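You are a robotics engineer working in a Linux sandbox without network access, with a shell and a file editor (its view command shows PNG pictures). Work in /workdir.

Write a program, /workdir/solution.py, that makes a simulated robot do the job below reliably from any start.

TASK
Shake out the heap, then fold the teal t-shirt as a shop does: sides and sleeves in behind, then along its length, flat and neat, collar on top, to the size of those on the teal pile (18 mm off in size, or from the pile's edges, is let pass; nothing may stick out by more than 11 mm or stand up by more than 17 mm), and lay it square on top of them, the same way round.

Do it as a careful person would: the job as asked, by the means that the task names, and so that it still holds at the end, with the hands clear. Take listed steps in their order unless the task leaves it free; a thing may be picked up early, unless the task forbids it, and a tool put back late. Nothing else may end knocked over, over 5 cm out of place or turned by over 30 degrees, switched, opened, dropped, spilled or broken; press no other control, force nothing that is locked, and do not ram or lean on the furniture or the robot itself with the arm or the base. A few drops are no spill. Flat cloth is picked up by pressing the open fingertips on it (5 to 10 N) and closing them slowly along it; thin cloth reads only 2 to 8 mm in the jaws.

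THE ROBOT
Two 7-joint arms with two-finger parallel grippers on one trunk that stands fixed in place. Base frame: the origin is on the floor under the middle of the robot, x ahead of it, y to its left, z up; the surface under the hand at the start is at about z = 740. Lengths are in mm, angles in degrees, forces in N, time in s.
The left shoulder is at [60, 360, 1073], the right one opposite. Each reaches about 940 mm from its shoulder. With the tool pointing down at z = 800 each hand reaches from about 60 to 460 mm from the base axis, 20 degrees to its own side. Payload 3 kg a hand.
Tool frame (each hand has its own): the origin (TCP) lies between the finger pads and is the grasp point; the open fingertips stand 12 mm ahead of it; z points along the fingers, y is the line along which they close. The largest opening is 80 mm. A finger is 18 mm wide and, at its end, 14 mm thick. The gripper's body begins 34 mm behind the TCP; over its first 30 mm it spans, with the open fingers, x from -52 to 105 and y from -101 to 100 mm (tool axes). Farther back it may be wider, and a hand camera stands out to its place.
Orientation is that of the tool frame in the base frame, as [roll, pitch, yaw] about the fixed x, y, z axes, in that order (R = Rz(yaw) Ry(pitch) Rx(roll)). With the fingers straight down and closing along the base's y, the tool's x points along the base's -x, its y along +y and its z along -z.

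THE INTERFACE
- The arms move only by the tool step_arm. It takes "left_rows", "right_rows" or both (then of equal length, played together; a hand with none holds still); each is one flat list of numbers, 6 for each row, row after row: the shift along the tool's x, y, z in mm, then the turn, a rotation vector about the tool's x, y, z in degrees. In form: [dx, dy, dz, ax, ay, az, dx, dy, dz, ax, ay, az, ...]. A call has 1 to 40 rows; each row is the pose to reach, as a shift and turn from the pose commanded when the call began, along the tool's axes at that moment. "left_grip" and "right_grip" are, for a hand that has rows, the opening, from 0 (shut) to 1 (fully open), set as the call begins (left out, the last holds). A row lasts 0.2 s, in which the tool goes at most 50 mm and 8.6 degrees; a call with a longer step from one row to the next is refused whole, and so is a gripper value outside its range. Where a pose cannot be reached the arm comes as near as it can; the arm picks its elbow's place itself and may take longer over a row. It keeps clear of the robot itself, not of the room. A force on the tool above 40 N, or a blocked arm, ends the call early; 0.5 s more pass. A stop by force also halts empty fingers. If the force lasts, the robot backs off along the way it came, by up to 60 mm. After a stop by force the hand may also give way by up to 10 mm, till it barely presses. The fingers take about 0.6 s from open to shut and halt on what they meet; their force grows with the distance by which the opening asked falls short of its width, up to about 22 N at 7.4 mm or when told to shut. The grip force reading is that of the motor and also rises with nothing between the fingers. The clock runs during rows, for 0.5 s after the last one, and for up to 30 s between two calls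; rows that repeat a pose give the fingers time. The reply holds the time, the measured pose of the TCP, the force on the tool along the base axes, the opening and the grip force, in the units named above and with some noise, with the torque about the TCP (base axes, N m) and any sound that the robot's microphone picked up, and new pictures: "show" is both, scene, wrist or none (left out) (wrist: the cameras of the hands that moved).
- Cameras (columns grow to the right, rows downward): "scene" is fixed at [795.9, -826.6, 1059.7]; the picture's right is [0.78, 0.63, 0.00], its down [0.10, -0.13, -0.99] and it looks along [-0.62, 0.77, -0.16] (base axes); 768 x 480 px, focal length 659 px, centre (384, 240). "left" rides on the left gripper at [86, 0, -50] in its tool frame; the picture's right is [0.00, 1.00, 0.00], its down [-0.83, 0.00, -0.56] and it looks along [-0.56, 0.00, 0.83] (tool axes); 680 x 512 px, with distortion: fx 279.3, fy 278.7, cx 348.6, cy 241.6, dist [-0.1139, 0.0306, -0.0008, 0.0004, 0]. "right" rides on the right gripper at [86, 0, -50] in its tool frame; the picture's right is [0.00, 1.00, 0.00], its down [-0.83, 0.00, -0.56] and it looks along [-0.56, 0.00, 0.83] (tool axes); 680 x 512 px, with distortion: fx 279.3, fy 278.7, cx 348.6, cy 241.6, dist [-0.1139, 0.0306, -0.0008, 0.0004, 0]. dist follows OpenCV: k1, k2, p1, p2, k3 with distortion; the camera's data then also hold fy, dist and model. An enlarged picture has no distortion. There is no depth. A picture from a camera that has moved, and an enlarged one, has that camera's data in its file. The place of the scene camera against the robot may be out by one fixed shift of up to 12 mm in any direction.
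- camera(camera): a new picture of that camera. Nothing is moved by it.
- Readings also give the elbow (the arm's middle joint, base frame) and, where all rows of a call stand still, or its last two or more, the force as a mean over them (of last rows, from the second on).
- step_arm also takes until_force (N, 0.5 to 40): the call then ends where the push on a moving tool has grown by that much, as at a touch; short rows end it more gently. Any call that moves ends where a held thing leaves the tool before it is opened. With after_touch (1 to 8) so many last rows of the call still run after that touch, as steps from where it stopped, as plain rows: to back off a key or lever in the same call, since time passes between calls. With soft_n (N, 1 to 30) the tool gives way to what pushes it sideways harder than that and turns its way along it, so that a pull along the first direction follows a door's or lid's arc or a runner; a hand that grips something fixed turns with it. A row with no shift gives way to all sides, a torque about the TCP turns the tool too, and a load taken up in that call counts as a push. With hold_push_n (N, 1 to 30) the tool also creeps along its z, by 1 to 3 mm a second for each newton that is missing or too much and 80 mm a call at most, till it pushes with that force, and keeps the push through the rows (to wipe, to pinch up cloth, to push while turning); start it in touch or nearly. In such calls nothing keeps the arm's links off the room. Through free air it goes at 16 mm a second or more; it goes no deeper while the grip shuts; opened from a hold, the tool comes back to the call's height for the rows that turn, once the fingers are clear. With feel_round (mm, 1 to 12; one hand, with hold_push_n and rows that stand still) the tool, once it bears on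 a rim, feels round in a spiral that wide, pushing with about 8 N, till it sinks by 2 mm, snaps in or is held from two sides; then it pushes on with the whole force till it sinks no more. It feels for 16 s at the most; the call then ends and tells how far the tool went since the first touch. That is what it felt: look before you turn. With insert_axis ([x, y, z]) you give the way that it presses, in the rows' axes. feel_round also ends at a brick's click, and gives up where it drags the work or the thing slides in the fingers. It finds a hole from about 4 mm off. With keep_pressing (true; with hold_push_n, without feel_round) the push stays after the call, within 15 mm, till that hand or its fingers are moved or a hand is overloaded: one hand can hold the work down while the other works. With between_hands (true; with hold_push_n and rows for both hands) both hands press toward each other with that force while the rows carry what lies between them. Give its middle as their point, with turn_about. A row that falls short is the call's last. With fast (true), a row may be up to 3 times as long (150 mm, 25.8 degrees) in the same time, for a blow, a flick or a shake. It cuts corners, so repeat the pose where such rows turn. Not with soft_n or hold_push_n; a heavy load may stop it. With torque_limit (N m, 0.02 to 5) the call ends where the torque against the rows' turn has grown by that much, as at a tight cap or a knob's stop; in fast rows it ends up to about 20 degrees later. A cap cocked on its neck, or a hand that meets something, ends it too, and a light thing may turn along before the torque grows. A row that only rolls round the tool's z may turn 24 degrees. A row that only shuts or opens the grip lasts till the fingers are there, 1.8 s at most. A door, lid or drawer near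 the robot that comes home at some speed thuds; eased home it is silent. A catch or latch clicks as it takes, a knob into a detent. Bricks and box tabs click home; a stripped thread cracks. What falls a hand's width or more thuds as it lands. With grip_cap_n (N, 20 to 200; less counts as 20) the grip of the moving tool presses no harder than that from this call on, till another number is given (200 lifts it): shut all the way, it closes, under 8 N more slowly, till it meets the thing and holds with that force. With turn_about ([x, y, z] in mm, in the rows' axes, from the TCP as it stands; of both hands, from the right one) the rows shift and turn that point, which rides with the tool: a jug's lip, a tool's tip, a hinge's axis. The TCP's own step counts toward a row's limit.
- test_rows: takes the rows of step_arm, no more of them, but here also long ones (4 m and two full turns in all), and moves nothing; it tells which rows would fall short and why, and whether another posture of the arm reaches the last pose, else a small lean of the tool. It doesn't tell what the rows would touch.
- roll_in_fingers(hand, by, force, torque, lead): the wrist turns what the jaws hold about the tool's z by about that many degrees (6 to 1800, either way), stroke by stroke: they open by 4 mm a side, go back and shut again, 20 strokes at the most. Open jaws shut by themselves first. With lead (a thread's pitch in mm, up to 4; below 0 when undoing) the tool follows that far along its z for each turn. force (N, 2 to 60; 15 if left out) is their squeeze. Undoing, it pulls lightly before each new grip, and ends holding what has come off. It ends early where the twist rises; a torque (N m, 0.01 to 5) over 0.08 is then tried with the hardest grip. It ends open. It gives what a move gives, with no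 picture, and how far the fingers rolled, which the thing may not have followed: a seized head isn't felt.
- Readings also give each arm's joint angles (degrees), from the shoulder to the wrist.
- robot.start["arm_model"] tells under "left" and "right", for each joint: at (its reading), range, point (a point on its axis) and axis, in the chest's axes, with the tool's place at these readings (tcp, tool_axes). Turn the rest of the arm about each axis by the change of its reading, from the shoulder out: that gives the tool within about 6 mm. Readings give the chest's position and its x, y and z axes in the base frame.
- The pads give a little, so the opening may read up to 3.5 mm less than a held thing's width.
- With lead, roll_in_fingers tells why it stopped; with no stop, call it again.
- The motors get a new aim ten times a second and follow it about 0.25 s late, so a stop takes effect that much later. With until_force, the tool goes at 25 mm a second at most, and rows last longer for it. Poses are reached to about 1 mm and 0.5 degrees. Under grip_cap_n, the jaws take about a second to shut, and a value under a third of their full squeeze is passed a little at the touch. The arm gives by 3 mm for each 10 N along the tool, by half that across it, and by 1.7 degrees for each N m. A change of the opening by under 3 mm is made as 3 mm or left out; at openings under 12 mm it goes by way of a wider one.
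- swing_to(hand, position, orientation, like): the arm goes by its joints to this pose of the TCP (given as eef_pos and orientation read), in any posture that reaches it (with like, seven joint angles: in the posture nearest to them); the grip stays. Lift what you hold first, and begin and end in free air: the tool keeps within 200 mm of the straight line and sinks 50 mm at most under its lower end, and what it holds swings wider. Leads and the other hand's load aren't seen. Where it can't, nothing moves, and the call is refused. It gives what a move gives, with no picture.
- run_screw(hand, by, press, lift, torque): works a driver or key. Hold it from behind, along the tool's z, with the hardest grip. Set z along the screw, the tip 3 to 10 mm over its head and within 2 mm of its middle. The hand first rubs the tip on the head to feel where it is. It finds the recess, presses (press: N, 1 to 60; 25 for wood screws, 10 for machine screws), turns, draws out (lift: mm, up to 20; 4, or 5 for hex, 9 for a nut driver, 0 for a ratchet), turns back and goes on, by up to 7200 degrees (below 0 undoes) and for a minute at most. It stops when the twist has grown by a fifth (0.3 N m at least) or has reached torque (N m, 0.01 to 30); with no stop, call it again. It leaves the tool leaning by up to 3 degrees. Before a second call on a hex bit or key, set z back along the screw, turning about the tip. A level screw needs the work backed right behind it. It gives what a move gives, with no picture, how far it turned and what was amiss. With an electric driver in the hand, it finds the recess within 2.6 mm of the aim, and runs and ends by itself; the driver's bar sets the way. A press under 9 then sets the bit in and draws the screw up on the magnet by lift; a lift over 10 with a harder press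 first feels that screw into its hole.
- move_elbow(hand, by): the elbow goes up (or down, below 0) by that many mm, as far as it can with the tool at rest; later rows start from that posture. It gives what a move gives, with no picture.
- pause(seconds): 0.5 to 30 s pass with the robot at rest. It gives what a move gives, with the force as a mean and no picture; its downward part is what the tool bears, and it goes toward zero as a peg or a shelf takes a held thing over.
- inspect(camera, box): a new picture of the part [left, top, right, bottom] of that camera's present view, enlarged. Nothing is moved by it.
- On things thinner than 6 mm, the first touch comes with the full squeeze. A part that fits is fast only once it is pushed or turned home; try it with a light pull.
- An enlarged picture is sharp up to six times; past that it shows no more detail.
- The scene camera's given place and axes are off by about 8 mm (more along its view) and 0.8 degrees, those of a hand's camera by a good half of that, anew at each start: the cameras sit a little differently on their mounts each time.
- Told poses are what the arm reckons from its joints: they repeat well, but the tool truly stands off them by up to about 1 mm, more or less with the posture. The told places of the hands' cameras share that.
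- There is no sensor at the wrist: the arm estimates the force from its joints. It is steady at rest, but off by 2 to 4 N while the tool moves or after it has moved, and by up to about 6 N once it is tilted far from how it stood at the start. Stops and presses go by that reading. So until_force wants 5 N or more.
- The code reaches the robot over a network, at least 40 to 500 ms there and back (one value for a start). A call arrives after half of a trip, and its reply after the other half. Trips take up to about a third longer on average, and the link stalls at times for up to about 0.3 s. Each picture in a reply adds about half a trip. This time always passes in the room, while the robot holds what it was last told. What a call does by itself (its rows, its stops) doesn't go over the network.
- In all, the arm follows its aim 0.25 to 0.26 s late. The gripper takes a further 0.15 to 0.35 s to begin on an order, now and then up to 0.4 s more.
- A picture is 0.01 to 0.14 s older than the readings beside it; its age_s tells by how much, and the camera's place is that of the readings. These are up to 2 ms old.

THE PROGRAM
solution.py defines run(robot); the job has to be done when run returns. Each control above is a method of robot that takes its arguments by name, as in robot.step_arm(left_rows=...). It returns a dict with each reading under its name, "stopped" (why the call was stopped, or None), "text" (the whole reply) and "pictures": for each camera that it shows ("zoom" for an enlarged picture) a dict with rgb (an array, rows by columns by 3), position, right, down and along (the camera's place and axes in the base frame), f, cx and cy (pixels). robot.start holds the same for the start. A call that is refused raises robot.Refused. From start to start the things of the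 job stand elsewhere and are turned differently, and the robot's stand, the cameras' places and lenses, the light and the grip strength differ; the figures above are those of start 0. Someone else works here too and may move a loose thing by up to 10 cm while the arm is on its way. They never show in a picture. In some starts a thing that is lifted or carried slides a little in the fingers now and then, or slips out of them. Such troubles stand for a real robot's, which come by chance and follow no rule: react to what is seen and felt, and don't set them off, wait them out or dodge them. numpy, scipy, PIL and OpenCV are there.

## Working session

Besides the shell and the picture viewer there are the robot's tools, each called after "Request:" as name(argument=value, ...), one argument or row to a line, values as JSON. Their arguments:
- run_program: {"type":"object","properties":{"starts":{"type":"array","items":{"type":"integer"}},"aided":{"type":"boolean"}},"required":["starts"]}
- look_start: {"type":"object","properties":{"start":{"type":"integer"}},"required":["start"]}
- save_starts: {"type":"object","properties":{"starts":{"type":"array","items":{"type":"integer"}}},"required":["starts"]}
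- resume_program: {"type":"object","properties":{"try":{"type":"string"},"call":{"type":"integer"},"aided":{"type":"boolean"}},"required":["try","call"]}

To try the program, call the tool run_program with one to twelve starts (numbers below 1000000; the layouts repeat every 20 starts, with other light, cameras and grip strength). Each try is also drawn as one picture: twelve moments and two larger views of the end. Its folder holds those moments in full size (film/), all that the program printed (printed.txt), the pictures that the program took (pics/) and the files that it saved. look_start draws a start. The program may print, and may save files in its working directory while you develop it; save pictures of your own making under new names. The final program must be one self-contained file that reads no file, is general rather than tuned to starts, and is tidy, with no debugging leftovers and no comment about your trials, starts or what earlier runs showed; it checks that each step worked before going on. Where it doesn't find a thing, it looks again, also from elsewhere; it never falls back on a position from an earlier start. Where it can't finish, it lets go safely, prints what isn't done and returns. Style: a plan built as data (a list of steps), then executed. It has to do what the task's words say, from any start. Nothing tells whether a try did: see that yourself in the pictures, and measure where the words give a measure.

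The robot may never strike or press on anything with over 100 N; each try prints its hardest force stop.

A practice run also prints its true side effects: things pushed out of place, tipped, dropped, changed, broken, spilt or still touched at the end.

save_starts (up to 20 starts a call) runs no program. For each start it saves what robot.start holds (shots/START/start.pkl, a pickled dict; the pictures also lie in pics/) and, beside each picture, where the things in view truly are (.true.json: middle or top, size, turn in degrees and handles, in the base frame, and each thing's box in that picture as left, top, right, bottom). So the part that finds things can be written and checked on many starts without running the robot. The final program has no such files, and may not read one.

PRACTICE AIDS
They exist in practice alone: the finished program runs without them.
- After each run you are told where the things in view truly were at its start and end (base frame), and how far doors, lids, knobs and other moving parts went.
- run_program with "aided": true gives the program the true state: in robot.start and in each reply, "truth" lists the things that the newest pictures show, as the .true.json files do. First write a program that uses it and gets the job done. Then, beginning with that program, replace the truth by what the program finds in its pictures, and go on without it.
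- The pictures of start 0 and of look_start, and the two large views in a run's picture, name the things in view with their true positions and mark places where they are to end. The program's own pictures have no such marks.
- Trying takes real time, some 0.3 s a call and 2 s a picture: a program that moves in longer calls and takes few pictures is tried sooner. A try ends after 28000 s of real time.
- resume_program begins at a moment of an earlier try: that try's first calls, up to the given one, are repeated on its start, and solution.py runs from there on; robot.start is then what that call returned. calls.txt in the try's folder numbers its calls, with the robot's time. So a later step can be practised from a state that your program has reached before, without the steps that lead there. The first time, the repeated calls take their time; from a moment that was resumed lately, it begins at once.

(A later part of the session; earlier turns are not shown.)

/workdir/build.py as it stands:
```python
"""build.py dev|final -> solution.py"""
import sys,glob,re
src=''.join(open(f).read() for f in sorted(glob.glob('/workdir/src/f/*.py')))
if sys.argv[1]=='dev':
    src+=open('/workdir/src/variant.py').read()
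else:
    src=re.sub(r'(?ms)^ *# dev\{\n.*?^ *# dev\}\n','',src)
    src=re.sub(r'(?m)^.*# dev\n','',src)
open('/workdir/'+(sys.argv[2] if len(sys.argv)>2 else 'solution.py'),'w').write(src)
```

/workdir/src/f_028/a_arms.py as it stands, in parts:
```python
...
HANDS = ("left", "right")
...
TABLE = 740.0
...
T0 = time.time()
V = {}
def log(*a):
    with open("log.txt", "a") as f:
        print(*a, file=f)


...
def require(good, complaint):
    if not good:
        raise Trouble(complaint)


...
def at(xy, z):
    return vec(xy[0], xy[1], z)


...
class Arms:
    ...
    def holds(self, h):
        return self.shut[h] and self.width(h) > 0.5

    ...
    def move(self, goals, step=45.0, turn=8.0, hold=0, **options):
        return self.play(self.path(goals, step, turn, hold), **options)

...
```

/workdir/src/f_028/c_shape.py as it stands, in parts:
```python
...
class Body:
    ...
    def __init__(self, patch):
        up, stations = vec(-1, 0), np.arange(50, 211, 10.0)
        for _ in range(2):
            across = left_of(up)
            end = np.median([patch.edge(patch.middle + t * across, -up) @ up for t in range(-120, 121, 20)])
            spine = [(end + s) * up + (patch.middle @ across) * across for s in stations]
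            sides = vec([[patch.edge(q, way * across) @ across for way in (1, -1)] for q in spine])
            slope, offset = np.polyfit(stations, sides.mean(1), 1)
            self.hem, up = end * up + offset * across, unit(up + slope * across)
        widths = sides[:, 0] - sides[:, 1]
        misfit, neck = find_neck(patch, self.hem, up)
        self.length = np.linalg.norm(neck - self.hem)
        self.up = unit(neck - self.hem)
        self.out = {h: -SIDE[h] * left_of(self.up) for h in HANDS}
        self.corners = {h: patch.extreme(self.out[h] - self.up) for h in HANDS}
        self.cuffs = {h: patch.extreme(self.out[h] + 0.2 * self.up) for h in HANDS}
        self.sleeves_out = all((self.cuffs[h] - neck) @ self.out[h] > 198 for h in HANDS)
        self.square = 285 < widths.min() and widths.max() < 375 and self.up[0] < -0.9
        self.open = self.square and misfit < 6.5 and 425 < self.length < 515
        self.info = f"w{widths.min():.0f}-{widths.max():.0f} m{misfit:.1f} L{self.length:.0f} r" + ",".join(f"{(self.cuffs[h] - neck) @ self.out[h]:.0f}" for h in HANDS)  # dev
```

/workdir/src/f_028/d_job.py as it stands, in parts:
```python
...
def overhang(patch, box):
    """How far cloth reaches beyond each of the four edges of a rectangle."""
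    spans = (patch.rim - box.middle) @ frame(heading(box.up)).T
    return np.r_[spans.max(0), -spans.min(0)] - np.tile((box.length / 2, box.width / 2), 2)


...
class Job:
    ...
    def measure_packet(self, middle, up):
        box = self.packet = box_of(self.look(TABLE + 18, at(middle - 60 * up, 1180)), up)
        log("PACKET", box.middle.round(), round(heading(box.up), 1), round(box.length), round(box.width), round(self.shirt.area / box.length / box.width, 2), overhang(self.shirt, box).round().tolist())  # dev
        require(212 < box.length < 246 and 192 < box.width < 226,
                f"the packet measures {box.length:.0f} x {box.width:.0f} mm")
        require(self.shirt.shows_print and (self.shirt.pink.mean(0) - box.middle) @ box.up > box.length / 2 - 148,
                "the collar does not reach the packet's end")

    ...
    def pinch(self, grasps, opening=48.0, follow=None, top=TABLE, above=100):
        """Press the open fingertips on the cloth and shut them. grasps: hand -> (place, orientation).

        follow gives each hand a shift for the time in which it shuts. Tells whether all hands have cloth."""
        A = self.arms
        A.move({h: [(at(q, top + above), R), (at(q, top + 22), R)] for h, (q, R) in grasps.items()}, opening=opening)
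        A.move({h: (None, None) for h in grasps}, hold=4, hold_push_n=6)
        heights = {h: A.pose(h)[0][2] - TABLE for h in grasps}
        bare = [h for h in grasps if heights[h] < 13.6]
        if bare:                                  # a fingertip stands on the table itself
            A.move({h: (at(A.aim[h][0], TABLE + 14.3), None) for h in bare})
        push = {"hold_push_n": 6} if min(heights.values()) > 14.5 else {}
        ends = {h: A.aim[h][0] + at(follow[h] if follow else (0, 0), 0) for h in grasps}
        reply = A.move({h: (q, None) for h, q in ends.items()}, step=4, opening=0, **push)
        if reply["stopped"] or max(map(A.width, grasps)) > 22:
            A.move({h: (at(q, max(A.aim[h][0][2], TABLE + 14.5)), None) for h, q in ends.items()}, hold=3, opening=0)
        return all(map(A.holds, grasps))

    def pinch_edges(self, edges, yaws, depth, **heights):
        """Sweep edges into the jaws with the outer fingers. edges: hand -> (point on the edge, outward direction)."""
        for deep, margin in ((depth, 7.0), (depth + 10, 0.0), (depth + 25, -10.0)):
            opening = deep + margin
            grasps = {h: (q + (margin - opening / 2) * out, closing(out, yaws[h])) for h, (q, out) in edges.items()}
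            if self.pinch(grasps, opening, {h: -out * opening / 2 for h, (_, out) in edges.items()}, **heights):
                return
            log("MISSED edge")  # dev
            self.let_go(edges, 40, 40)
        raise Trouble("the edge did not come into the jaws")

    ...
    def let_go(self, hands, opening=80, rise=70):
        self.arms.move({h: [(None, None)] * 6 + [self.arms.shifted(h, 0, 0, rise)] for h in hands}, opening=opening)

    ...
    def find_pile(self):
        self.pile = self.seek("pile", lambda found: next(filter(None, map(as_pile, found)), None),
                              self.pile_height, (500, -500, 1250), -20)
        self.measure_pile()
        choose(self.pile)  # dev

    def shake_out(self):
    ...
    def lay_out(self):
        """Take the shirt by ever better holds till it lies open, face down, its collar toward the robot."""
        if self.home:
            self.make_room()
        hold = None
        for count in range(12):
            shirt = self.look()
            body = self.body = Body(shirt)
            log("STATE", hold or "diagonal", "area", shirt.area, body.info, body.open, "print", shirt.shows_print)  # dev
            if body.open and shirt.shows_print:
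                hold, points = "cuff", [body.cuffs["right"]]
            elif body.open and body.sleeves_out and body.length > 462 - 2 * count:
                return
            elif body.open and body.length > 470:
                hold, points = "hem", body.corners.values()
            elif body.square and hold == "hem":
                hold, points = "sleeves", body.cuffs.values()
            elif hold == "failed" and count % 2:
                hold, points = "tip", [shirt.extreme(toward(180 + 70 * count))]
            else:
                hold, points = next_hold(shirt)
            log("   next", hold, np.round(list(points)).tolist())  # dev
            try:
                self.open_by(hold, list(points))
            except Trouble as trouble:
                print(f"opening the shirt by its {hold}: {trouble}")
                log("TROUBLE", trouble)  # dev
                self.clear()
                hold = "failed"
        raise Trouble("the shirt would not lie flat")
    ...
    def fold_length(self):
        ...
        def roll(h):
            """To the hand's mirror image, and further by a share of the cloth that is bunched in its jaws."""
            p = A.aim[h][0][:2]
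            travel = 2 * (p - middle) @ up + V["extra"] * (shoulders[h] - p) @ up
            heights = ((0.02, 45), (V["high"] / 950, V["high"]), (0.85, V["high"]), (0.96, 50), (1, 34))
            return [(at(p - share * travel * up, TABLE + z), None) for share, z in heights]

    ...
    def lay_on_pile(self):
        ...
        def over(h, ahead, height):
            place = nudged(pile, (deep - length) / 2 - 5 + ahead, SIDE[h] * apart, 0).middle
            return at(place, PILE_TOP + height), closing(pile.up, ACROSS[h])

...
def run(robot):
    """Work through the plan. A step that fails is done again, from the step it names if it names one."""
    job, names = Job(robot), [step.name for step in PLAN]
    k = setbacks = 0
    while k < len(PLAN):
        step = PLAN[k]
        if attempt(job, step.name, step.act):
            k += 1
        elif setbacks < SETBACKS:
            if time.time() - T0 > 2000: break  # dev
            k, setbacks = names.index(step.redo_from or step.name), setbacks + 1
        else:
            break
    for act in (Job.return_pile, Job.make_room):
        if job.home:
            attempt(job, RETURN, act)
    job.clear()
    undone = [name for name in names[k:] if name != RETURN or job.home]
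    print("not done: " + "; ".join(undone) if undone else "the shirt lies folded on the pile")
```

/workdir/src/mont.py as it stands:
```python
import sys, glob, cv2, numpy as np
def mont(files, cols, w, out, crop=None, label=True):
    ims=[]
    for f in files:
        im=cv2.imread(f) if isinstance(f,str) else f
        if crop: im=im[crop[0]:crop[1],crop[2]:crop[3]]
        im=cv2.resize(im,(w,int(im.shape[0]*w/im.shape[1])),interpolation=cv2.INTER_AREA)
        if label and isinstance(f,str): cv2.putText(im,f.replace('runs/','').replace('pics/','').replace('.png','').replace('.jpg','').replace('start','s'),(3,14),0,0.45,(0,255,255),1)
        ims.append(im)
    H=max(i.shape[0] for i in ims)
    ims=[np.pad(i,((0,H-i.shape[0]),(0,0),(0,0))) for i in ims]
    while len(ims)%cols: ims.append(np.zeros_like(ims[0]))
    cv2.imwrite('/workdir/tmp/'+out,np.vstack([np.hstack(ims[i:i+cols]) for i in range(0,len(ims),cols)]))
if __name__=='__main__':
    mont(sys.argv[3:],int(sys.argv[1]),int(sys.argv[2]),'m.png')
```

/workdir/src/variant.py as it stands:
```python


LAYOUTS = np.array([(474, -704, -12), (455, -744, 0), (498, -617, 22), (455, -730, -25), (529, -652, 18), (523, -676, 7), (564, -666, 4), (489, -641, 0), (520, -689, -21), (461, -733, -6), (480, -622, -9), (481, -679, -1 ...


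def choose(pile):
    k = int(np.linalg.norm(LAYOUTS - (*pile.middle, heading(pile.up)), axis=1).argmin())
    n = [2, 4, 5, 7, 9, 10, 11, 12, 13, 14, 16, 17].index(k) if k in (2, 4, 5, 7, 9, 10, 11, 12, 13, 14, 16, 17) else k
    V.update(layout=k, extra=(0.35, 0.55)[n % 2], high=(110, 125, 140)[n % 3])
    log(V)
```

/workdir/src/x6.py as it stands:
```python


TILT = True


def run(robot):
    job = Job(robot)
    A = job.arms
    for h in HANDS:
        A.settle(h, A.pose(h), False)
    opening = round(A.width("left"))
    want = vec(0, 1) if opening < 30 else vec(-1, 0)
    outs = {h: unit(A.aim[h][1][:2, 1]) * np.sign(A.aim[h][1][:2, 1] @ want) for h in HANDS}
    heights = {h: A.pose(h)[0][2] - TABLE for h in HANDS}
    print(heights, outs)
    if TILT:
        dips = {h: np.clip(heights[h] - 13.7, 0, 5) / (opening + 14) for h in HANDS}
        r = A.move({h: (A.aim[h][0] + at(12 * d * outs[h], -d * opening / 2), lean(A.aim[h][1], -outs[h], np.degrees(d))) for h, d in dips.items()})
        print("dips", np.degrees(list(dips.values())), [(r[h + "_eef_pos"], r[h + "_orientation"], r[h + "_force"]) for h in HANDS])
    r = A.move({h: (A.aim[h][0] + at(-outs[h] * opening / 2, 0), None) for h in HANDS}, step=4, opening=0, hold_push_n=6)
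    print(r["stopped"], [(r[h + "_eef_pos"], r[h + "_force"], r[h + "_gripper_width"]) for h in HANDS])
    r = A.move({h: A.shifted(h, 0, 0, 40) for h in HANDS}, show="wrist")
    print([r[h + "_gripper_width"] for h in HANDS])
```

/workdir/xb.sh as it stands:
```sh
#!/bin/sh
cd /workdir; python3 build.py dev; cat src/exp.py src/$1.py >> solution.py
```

```bash
cd /workdir; ls runs/029_start137/pics runs/028_start137/dbg*.png | head -40; cat src/zoom.py
```

```text
runs/028_start137/dbg00_shakeout.png
runs/028_start137/dbg01_tail.png
runs/028_start137/dbg02_tail.png
runs/028_start137/dbg03_layout.png
runs/028_start137/dbg04_tail.png
runs/028_start137/dbg05_tail.png
runs/028_start137/dbg06_layout.png
runs/028_start137/dbg07_layout.png
runs/028_start137/dbg08_layout.png
runs/028_start137/dbg09_foldside.png
runs/028_start137/dbg10_layout.png
runs/028_start137/dbg11_layout.png
runs/028_start137/dbg12_layout.png
runs/028_start137/dbg13_layout.png
runs/028_start137/dbg14_foldside.png
runs/028_start137/dbg15_foldside.png
runs/028_start137/dbg16_measurepacket.png
runs/028_start137/dbg17_measurepacket.png
runs/028_start137/dbg18_laid.png
runs/028_start137/dbg19_smooth.png
runs/028_start137/dbg20_done.png

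runs/029_start137/pics:
122_left.json
122_left.png
122_right.json
122_right.png
"""zoom.py cols files... : crop dbg plan views round the shirt"""
import sys,json,cv2,numpy as np; sys.path.insert(0,'/workdir/src')
from mont import mont
ims=[]
for f in sys.argv[2:]:
    t=json.load(open(f.replace('.png','.json'))); c=np.array(t['centre'][:2])
    im=cv2.imread(f.replace('dbg','raw')); k=np.arange(160,-160,-0.8)
    gx,gy=np.meshgrid(c[0]+k,c[1]+k,indexing='ij')
    o=cv2.remap(im,((700-gy)/2).astype('f4'),((950-gx)/2).astype('f4'),cv2.INTER_CUBIC)
    o=np.clip(o.astype('f4')*1.5,0,255).astype('u1')
    for q,s in zip(t['own_corners']+[t['neck']],('H1','H2','S1','S2','N')):
        p=(int((c[1]+160-q[1])/0.8),int((c[0]+160-q[0])/0.8)); cv2.drawMarker(o,p,(255,255,255),0,6); cv2.putText(o,s,(p[0]+3,p[1]-3),0,0.4,(255,255,255))
    cv2.putText(o,f.replace('runs/','').replace('start','s')[:-4]+f" z{t['top_z']:.0f}",(3,14),0,0.45,(0,255,255),1)
    ims.append(o)
mont(ims,int(sys.argv[1]),400,'m.png')
```

```bash
cd /workdir; python3 -c "
import cv2,numpy as np
a=cv2.imread('runs/028_start137/dbg08_layout.png')[60:380,180:500]; a=cv2.resize(a,None,fx=2.2,fy=2.2,interpolation=cv2.INTER_CUBIC)
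b=cv2.imread('runs/029_start137/pics/122_right.png'); b=cv2.resize(b,(int(680*a.shape[0]/512),a.shape[0]))
cv2.imwrite('tmp/m.png',np.hstack([a,b]))"
```

```text
(no output)
```

View /workdir/tmp/m.png

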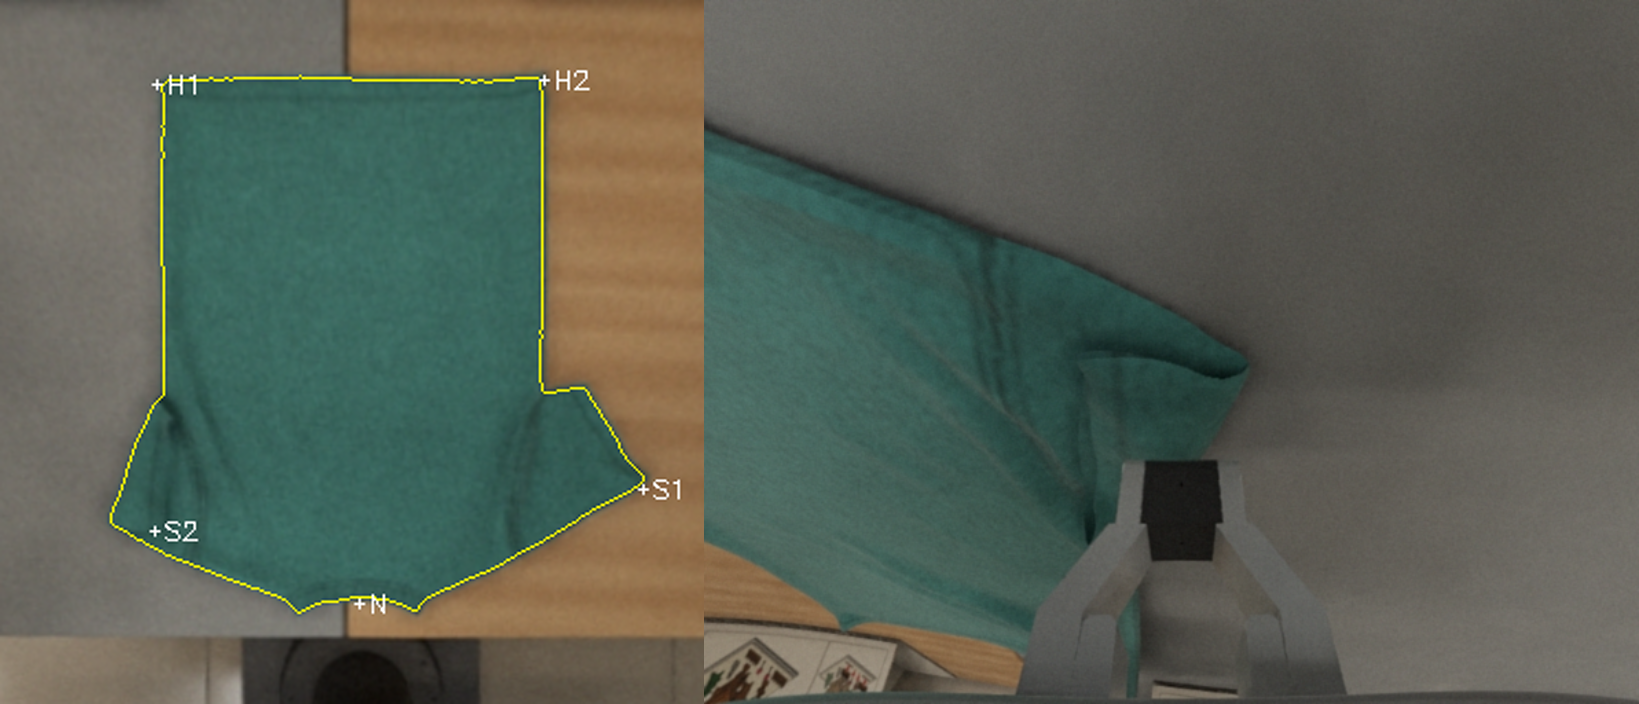

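```bash
cd /workdir; sed -i 's/heights\[h\] - 13.7, 0, 5)/heights[h] - 12.0, 0, 7)/' src/x6.py; ./xb.sh x6
```

```text
(no output)
```

Request:
resume_program(
  try="runs/028_start137",
  call=88,
  aided=true,
)

```text
start 137: the program ran to its end; ended at 284 s after 3 calls; force stops 0; side effects: class tee is still touched; picture: runs/030_start137/film.png
truly, at the start (base frame, mm): teal t-shirt middle [497.0, -275.0, 775.0], its own corners (two of the hem, then the upper outer ends) [[416.0, -270.0, 742.0], [492.0, -252.0, 741.0], [514.0, -373.0, 741.0], [436.0, -202.0, 743.0]], the middle of its top edge [588.0, -328.0, 741.0], 17% lying open; folded teal t-shirt middle [559.0, -667.0, 771.0], turned -67.0 degrees; folded teal t-shirt middle [567.0, -657.0, 750.0], turned -70.0 degrees
truly, at the end (base frame, mm): teal t-shirt middle [505.0, 18.0, 745.0], its own corners (two of the hem, then the upper outer ends) [[755.0, 179.0, 783.0], [760.0, -153.0, 753.0], [387.0, -244.0, 744.0], [349.0, 199.0, 753.0]], the middle of its top edge [283.0, 15.0, 742.0], 95% lying open; icing leaflet middle [937.0, 397.0, 873.0], turned -90.0 degrees
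{'left': np.float64(18.700000000000045), 'right': np.float64(17.200000000000045)} {'left': array([-0.00523901,  0.99998628]), 'right': array([-0.00523596,  0.99998629])}
dips [10.66338119  8.27605704] [([744.4, 190.7, 756.8], [-169.3, 0.0, -179.7], [-0.8, -0.8, 2.7]), ([360.5, 238.9, 755.9], [-172.1, 0.0, -179.7], [-0.1, 0.0, 3.4])]
None [([745.3, 180.3, 756.3], [0.5, -0.4, 4.7], 2.3), ([360.6, 228.9, 756.5], [1.0, 0.6, 4.1], 0.0)]
[2.3, 0.0]
```

```bash
cd /workdir; python3 - <<'E'
import re
p='src/f/d_job.py'; s=open(p).read()
def rep(a,b):
    global s
    assert s.count(a)==1,(s.count(a),a)
    s=s.replace(a,b)
rep('''A.move({h: (at(A.aim[h][0], TABLE + 14.3), None) for h in bare})
        push = {"hold_push_n": 6} if min(heights.values()) > 14.5 else {}''',
'''A.move({h: (at(A.aim[h][0], TABLE + 15.3), None) for h in bare})
        push = {"hold_push_n": 6} if min(heights.values()) > 14.5 else {"until_force": 30}''')
rep('''            log("MISSED edge")  # dev
            self.let_go(edges, 40, 40)''','''            log("MISSED edge")  # dev
            edges = {h: edge for h, edge in edges.items() if not self.arms.holds(h)}
            self.let_go(edges, 40, 40)''')
rep('''        require(self.shirt.shows_print and (self.shirt.pink''','''        require(overhang(self.shirt, box).max() < 8, "a part sticks out of the packet")
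        require(self.shirt.shows_print and (self.shirt.pink''')
rep('''        choose(self.pile)  # dev
''','')
rep('''        hold = None
        for count in range(12):''','''        hold, allowance = None, 0
        for count in range(12):''')
rep('''            elif body.open and body.sleeves_out and body.length > 462 - 2 * count:
                return''','''            elif body.open and body.shortfall <= allowance:
                return''')
rep('''            log("   next", hold''','''            allowance += 12 * (body.open and not shirt.shows_print)       # some creases will not come out
            log("   next", hold''')
rep('''travel = 2 * (p - middle) @ up + V["extra"] * (shoulders[h] - p) @ up
            heights = ((0.02, 45), (V["high"] / 950, V["high"]), (0.85, V["high"]), (0.96, 50), (1, 34))''',
'''travel = 2 * (p - middle) @ up + 0.3 * (shoulders[h] - p) @ up
            heights = ((0.02, 45), (0.125, 120), (0.85, 120), (0.96, 50), (1, 34))''')
rep('(deep - length) / 2 - 5 + ahead','(deep - length) / 2 - 1 + ahead')
rep('''            if time.time() - T0 > 2000: break  # dev
''','''            if time.time() - T0 > 4500: break  # dev
''')
open(p,'w').write(s)
p='src/f/c_shape.py'; s=open(p).read()
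rep('''        self.sleeves_out = all((self.cuffs[h] - neck) @ self.out[h] > 198 for h in HANDS)
''','''        reach = min((self.cuffs[h] - neck) @ self.out[h] for h in HANDS)
        self.shortfall = max(198 - reach, 318 - widths.min(), 462 - self.length)      # how much creases take away
''')
open(p,'w').write(s)
p='src/f/a_arms.py'; s=open(p).read()
rep('V = {}\n','')
open(p,'w').write(s)
s=open('build.py').read()
s=s.replace("""if sys.argv[1]=='dev':
    src+=open('/workdir/src/variant.py').read()
else:""","""if sys.argv[1]!='dev':""")
open('build.py','w').write(s)
E
grep -h "^STATE.* True print False" runs/021_start*/log.txt | cut -c1-100; python3 build.py final tmp/final.py; awk 'length>120{print FILENAME": "FNR}' tmp/final.py; grep -n "log(\|dump(\|V\[\|sys\.\|time\.\|json" tmp/final.py; wc -l tmp/final.py; python3 build.py dev; python3 src/mock.py 2 heap heap heap tailR tailL T drawn side2 strip2 farP farP farP@386,15 farP@386,15 top@386,15 top@386,15 top@386,15 top@386,15 top 2>&1 | tail -15
```

```text
STATE hem area 168104.0 w338-344 m3.6 L488 r213,254 True print False
STATE hem area 172200.0 w342-346 m3.9 L487 r262,252 True print False
STATE hem area 168888.0 w340-348 m2.2 L484 r213,256 True print False
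STATE hem area 164992.0 w334-338 m4.3 L490 r228,216 True print False
STATE hem area 166456.0 w335-343 m2.1 L477 r228,265 True print False
STATE hem area 165248.0 w339-341 m3.0 L481 r206,257 True print False
STATE hem area 169592.0 w337-340 m4.0 L491 r262,229 True print False
STATE hem area 171476.0 w338-342 m3.9 L489 r265,241 True print False
STATE hem area 168580.0 w340-342 m2.6 L484 r224,263 True print False
STATE hem area 171176.0 w340-345 m4.6 L488 r264,250 True print False
STATE hem area 165892.0 w328-336 m4.2 L484 r259,238 True print False
STATE hem area 167228.0 w337-340 m3.8 L484 r223,255 True print False
STATE hem area 173488.0 w340-342 m3.6 L489 r263,255 True print False
1067 tmp/final.py
call 70 arms close 49
call 71 arms close 49
the shirt lies folded on the pile
calls 117 time 308
```

Request:
run_program(
  starts=[200,201,202,203,204,205,206,207,208,209,210,211],
  aided=false,
)

```text
start 200: the program ran to its end; ended at 562 s after 194 calls; force stops 0; side effects: none; picture: runs/031_start200/film.png
truly, at the start (base frame, mm): teal t-shirt middle [497.0, -275.0, 775.0], its own corners (two of the hem, then the upper outer ends) [[416.0, -270.0, 742.0], [492.0, -252.0, 741.0], [514.0, -373.0, 741.0], [436.0, -202.0, 743.0]], the middle of its top edge [588.0, -328.0, 741.0], 17% lying open; folded teal t-shirt middle [474.0, -704.0, 771.0], turned -102.0 degrees
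truly, at the end (base frame, mm): teal t-shirt middle [463.0, -701.0, 792.0], its own corners (two of the hem, then the upper outer ends) [[592.0, -695.0, 794.0], [578.0, -731.0, 788.0], [436.0, -724.0, 793.0], [480.0, -740.0, 801.0]], the middle of its top edge [573.0, -727.0, 792.0], 28% lying open; icing leaflet middle [937.0, 397.0, 873.0], turned -90.0 degrees; folded teal t-shirt middle [471.0, -700.0, 771.0], turned -101.0 degrees; gingerbread leaflet middle [937.0, -345.0, 873.0], turned -90.0 degrees; folded teal t-shirt middle [477.0, -713.0, 750.0], turned -104.0 degrees
fold one side in: stopped in row 6 (right hand): the held thing left the tool; the commanded pose is now the measured one
the shirt lies folded on the pile

start 201: the program ran to its end; ended at 824 s after 268 calls; force stops 0; side effects: none; picture: runs/031_start201/film.png
truly, at the start (base frame, mm): teal t-shirt middle [480.0, -295.0, 775.0], its own corners (two of the hem, then the upper outer ends) [[560.0, -299.0, 742.0], [484.0, -318.0, 741.0], [462.0, -197.0, 741.0], [540.0, -368.0, 743.0]], the middle of its top edge [388.0, -242.0, 741.0], 17% lying open; folded teal t-shirt middle [455.0, -744.0, 771.0], turned -90.0 degrees; folded teal t-shirt middle [464.0, -740.0, 750.0], turned -92.0 degrees
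truly, at the end (base frame, mm): teal t-shirt middle [437.0, -740.0, 791.0], its own corners (two of the hem, then the upper outer ends) [[569.0, -701.0, 797.0], [557.0, -784.0, 792.0], [477.0, -721.0, 786.0], [433.0, -780.0, 795.0]], the middle of its top edge [546.0, -734.0, 788.0], 30% lying open; icing leaflet middle [937.0, 397.0, 873.0], turned -90.0 degrees; gingerbread leaflet middle [937.0, -345.0, 873.0], turned -90.0 degrees; folded teal t-shirt middle [442.0, -733.0, 771.0], turned -93.0 degrees; folded teal t-shirt middle [459.0, -743.0, 750.0], turned -93.0 degrees
pat it flat: the shirt's edges lie [-3.0, 6.0, 9.0, 12.0] mm outside the pile's
the shirt lies folded on the pile

start 202: the program ran to its end; ended at 439 s after 139 calls; force stops 0; side effects: none; picture: runs/031_start202/film.png
truly, at the start (base frame, mm): teal t-shirt middle [480.0, -295.0, 775.0], its own corners (two of the hem, then the upper outer ends) [[560.0, -299.0, 742.0], [484.0, -318.0, 741.0], [462.0, -197.0, 741.0], [540.0, -368.0, 743.0]], the middle of its top edge [388.0, -242.0, 741.0], 17% lying open; folded teal t-shirt middle [498.0, -617.0, 771.0], turned -68.0 degrees; folded teal t-shirt middle [506.0, -607.0, 750.0], turned -70.0 degrees
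truly, at the end (base frame, mm): teal t-shirt middle [484.0, -623.0, 791.0], its own corners (two of the hem, then the upper outer ends) [[589.0, -552.0, 795.0], [612.0, -596.0, 794.0], [481.0, -612.0, 787.0], [454.0, -622.0, 788.0]], the middle of its top edge [591.0, -593.0, 792.0], 30% lying open; folded teal t-shirt middle [488.0, -618.0, 771.0], turned -68.0 degrees; folded teal t-shirt middle [499.0, -617.0, 750.0], turned -70.0 degrees; icing leaflet middle [937.0, 397.0, 873.0], turned -90.0 degrees; gingerbread leaflet middle [937.0, -345.0, 873.0], turned -90.0 degrees
the shirt lies folded on the pile

start 203: the program ran to its end; ended at 452 s after 148 calls; force stops 0; side effects: none; picture: runs/031_start203/film.png
truly, at the start (base frame, mm): teal t-shirt middle [480.0, -295.0, 775.0], its own corners (two of the hem, then the upper outer ends) [[560.0, -299.0, 742.0], [484.0, -318.0, 741.0], [462.0, -197.0, 741.0], [540.0, -368.0, 743.0]], the middle of its top edge [388.0, -242.0, 741.0], 17% lying open; folded teal t-shirt middle [455.0, -730.0, 771.0], turned -115.0 degrees; folded teal t-shirt middle [465.0, -725.0, 750.0], turned -118.0 degrees
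truly, at the end (base frame, mm): teal t-shirt middle [446.0, -726.0, 791.0], its own corners (two of the hem, then the upper outer ends) [[568.0, -744.0, 790.0], [548.0, -808.0, 796.0], [456.0, -701.0, 786.0], [463.0, -777.0, 795.0]], the middle of its top edge [548.0, -783.0, 790.0], 30% lying open; icing leaflet middle [937.0, 397.0, 873.0], turned -90.0 degrees; gingerbread leaflet middle [937.0, -345.0, 873.0], turned -90.0 degrees; folded teal t-shirt middle [456.0, -725.0, 771.0], turned -114.0 degrees; folded teal t-shirt middle [461.0, -729.0, 750.0], turned -117.0 degrees
the shirt lies folded on the pile

start 204: the program ran to its end; ended at 589 s after 183 calls; force stops 0; side effects: none; picture: runs/031_start204/film.png
truly, at the start (base frame, mm): teal t-shirt middle [480.0, -295.0, 775.0], its own corners (two of the hem, then the upper outer ends) [[560.0, -299.0, 742.0], [484.0, -318.0, 741.0], [462.0, -197.0, 741.0], [540.0, -368.0, 743.0]], the middle of its top edge [388.0, -242.0, 741.0], 17% lying open; folded teal t-shirt middle [529.0, -652.0, 771.0], turned -72.0 degrees; folded teal t-shirt middle [538.0, -639.0, 750.0], turned -75.0 degrees
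truly, at the end (base frame, mm): teal t-shirt middle [513.0, -663.0, 791.0], its own corners (two of the hem, then the upper outer ends) [[610.0, -601.0, 791.0], [645.0, -669.0, 789.0], [546.0, -646.0, 789.0], [525.0, -696.0, 793.0]], the middle of its top edge [618.0, -625.0, 789.0], 30% lying open; folded teal t-shirt middle [510.0, -657.0, 771.0], turned -74.0 degrees; folded teal t-shirt middle [530.0, -650.0, 750.0], turned -75.0 degrees; icing leaflet middle [937.0, 397.0, 873.0], turned -90.0 degrees; gingerbread leaflet middle [937.0, -345.0, 873.0], turned -90.0 degrees
the shirt lies folded on the pile

start 205: the program ran to its end; ended at 392 s after 124 calls; force stops 0; side effects: none; picture: runs/031_start205/film.png
truly, at the start (base frame, mm): teal t-shirt middle [480.0, -295.0, 775.0], its own corners (two of the hem, then the upper outer ends) [[560.0, -299.0, 742.0], [484.0, -318.0, 741.0], [462.0, -197.0, 741.0], [540.0, -368.0, 743.0]], the middle of its top edge [388.0, -242.0, 741.0], 17% lying open; folded teal t-shirt middle [523.0, -676.0, 771.0], turned -83.0 degrees; folded teal t-shirt middle [535.0, -666.0, 750.0], turned -86.0 degrees
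truly, at the end (base frame, mm): teal t-shirt middle [509.0, -675.0, 791.0], its own corners (two of the hem, then the upper outer ends) [[626.0, -632.0, 794.0], [631.0, -691.0, 791.0], [510.0, -644.0, 787.0], [543.0, -728.0, 796.0]], the middle of its top edge [623.0, -658.0, 790.0], 29% lying open; folded teal t-shirt middle [517.0, -670.0, 771.0], turned -83.0 degrees; folded teal t-shirt middle [528.0, -672.0, 750.0], turned -86.0 degrees; icing leaflet middle [937.0, 397.0, 873.0], turned -90.0 degrees; gingerbread leaflet middle [937.0, -345.0, 873.0], turned -90.0 degrees
the shirt lies folded on the pile

start 206: the program ran to its end; ended at 544 s after 183 calls; force stops 0; side effects: none; picture: runs/031_start206/film.png
truly, at the start (base frame, mm): teal t-shirt middle [497.0, -275.0, 775.0], its own corners (two of the hem, then the upper outer ends) [[416.0, -270.0, 742.0], [492.0, -252.0, 741.0], [514.0, -373.0, 741.0], [436.0, -202.0, 743.0]], the middle of its top edge [588.0, -328.0, 741.0], 17% lying open; folded teal t-shirt middle [564.0, -666.0, 771.0], turned -86.0 degrees; folded teal t-shirt middle [575.0, -658.0, 750.0], turned -88.0 degrees
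truly, at the end (base frame, mm): teal t-shirt middle [564.0, -665.0, 791.0], its own corners (two of the hem, then the upper outer ends) [[681.0, -614.0, 776.0], [701.0, -686.0, 778.0], [556.0, -660.0, 786.0], [604.0, -658.0, 786.0]], the middle of its top edge [674.0, -658.0, 786.0], 30% lying open; folded teal t-shirt middle [545.0, -660.0, 771.0], turned -88.0 degrees; folded teal t-shirt middle [578.0, -663.0, 750.0], turned -88.0 degrees; icing leaflet middle [937.0, 397.0, 873.0], turned -90.0 degrees; gingerbread leaflet middle [937.0, -345.0, 873.0], turned -90.0 degrees
the shirt lies folded on the pile

start 207: the program ran to its end; ended at 430 s after 143 calls; force stops 0; side effects: none; picture: runs/031_start207/film.png
truly, at the start (base frame, mm): teal t-shirt middle [480.0, -295.0, 775.0], its own corners (two of the hem, then the upper outer ends) [[560.0, -299.0, 742.0], [484.0, -318.0, 741.0], [462.0, -197.0, 741.0], [540.0, -368.0, 743.0]], the middle of its top edge [388.0, -242.0, 741.0], 17% lying open; folded teal t-shirt middle [489.0, -641.0, 771.0], turned -90.0 degrees; folded teal t-shirt middle [498.0, -637.0, 750.0], turned -93.0 degrees
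truly, at the end (base frame, mm): teal t-shirt middle [477.0, -638.0, 792.0], its own corners (two of the hem, then the upper outer ends) [[587.0, -617.0, 792.0], [601.0, -662.0, 796.0], [437.0, -670.0, 788.0], [500.0, -632.0, 793.0]], the middle of its top edge [594.0, -631.0, 792.0], 30% lying open; folded teal t-shirt middle [485.0, -638.0, 771.0], turned -90.0 degrees; folded teal t-shirt middle [491.0, -644.0, 750.0], turned -92.0 degrees; icing leaflet middle [937.0, 397.0, 873.0], turned -90.0 degrees; gingerbread leaflet middle [937.0, -345.0, 873.0], turned -90.0 degrees
the shirt lies folded on the pile

start 208: the program ran to its end; ended at 557 s after 180 calls; force stops 0; side effects: none; picture: runs/031_start208/film.png
truly, at the start (base frame, mm): teal t-shirt middle [497.0, -275.0, 775.0], its own corners (two of the hem, then the upper outer ends) [[416.0, -270.0, 742.0], [492.0, -252.0, 741.0], [514.0, -373.0, 741.0], [436.0, -202.0, 743.0]], the middle of its top edge [588.0, -328.0, 741.0], 17% lying open; folded teal t-shirt middle [520.0, -689.0, 771.0], turned -111.0 degrees; folded teal t-shirt middle [530.0, -686.0, 750.0], turned -113.0 degrees
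truly, at the end (base frame, mm): teal t-shirt middle [506.0, -684.0, 791.0], its own corners (two of the hem, then the upper outer ends) [[628.0, -704.0, 795.0], [622.0, -747.0, 790.0], [513.0, -667.0, 786.0], [532.0, -724.0, 797.0]], the middle of its top edge [603.0, -737.0, 795.0], 30% lying open; folded teal t-shirt middle [514.0, -682.0, 771.0], turned -110.0 degrees; folded teal t-shirt middle [519.0, -689.0, 750.0], turned -113.0 degrees; icing leaflet middle [937.0, 397.0, 873.0], turned -90.0 degrees; gingerbread leaflet middle [937.0, -345.0, 873.0], turned -90.0 degrees
the shirt lies folded on the pile

start 209: the program ran to its end; ended at 545 s after 181 calls; force stops 0; side effects: none; picture: runs/031_start209/film.png
truly, at the start (base frame, mm): teal t-shirt middle [497.0, -275.0, 775.0], its own corners (two of the hem, then the upper outer ends) [[416.0, -270.0, 742.0], [492.0, -252.0, 741.0], [514.0, -373.0, 741.0], [436.0, -202.0, 743.0]], the middle of its top edge [588.0, -328.0, 741.0], 17% lying open; folded teal t-shirt middle [461.0, -733.0, 771.0], turned -96.0 degrees; folded teal t-shirt middle [470.0, -735.0, 750.0], turned -99.0 degrees
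truly, at the end (base frame, mm): teal t-shirt middle [451.0, -731.0, 791.0], its own corners (two of the hem, then the upper outer ends) [[570.0, -708.0, 791.0], [561.0, -771.0, 790.0], [494.0, -719.0, 796.0], [467.0, -779.0, 795.0]], the middle of its top edge [561.0, -732.0, 789.0], 29% lying open; icing leaflet middle [937.0, 397.0, 873.0], turned -90.0 degrees; gingerbread leaflet middle [937.0, -345.0, 873.0], turned -90.0 degrees; folded teal t-shirt middle [454.0, -728.0, 771.0], turned -95.0 degrees; folded teal t-shirt middle [461.0, -740.0, 750.0], turned -98.0 degrees
the shirt lies folded on the pile

start 210: the program ran to its end; ended at 844 s after 271 calls; force stops 0; side effects: none; picture: runs/031_start210/film.png
truly, at the start (base frame, mm): teal t-shirt middle [497.0, -275.0, 775.0], its own corners (two of the hem, then the upper outer ends) [[416.0, -270.0, 742.0], [492.0, -252.0, 741.0], [514.0, -373.0, 741.0], [436.0, -202.0, 743.0]], the middle of its top edge [588.0, -328.0, 741.0], 17% lying open; folded teal t-shirt middle [480.0, -622.0, 771.0], turned -99.0 degrees; folded teal t-shirt middle [489.0, -626.0, 750.0], turned -101.0 degrees
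truly, at the end (base frame, mm): teal t-shirt middle [467.0, -619.0, 792.0], its own corners (two of the hem, then the upper outer ends) [[598.0, -603.0, 794.0], [591.0, -671.0, 797.0], [439.0, -606.0, 786.0], [469.0, -608.0, 786.0]], the middle of its top edge [574.0, -625.0, 788.0], 30% lying open; folded teal t-shirt middle [477.0, -617.0, 771.0], turned -98.0 degrees; folded teal t-shirt middle [485.0, -631.0, 750.0], turned -101.0 degrees; icing leaflet middle [937.0, 397.0, 873.0], turned -90.0 degrees; gingerbread leaflet middle [937.0, -345.0, 873.0], turned -90.0 degrees
the shirt lies folded on the pile

start 211: the program ran to its end; ended at 383 s after 125 calls; force stops 0; side effects: none; picture: runs/031_start211/film.png
truly, at the start (base frame, mm): teal t-shirt middle [480.0, -295.0, 775.0], its own corners (two of the hem, then the upper outer ends) [[560.0, -299.0, 742.0], [484.0, -318.0, 741.0], [462.0, -197.0, 741.0], [540.0, -368.0, 743.0]], the middle of its top edge [388.0, -242.0, 741.0], 17% lying open; folded teal t-shirt middle [481.0, -679.0, 771.0], turned -108.0 degrees; folded teal t-shirt middle [491.0, -678.0, 750.0], turned -111.0 degrees
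truly, at the end (base frame, mm): teal t-shirt middle [466.0, -676.0, 791.0], its own corners (two of the hem, then the upper outer ends) [[585.0, -695.0, 788.0], [567.0, -756.0, 792.0], [443.0, -674.0, 787.0], [466.0, -723.0, 800.0]], the middle of its top edge [575.0, -705.0, 788.0], 29% lying open; folded teal t-shirt middle [471.0, -671.0, 771.0], turned -108.0 degrees; icing leaflet middle [937.0, 397.0, 873.0], turned -90.0 degrees; folded teal t-shirt middle [480.0, -681.0, 750.0], turned -111.0 degrees; gingerbread leaflet middle [937.0, -345.0, 873.0], turned -90.0 degrees
the shirt lies folded on the pile
```

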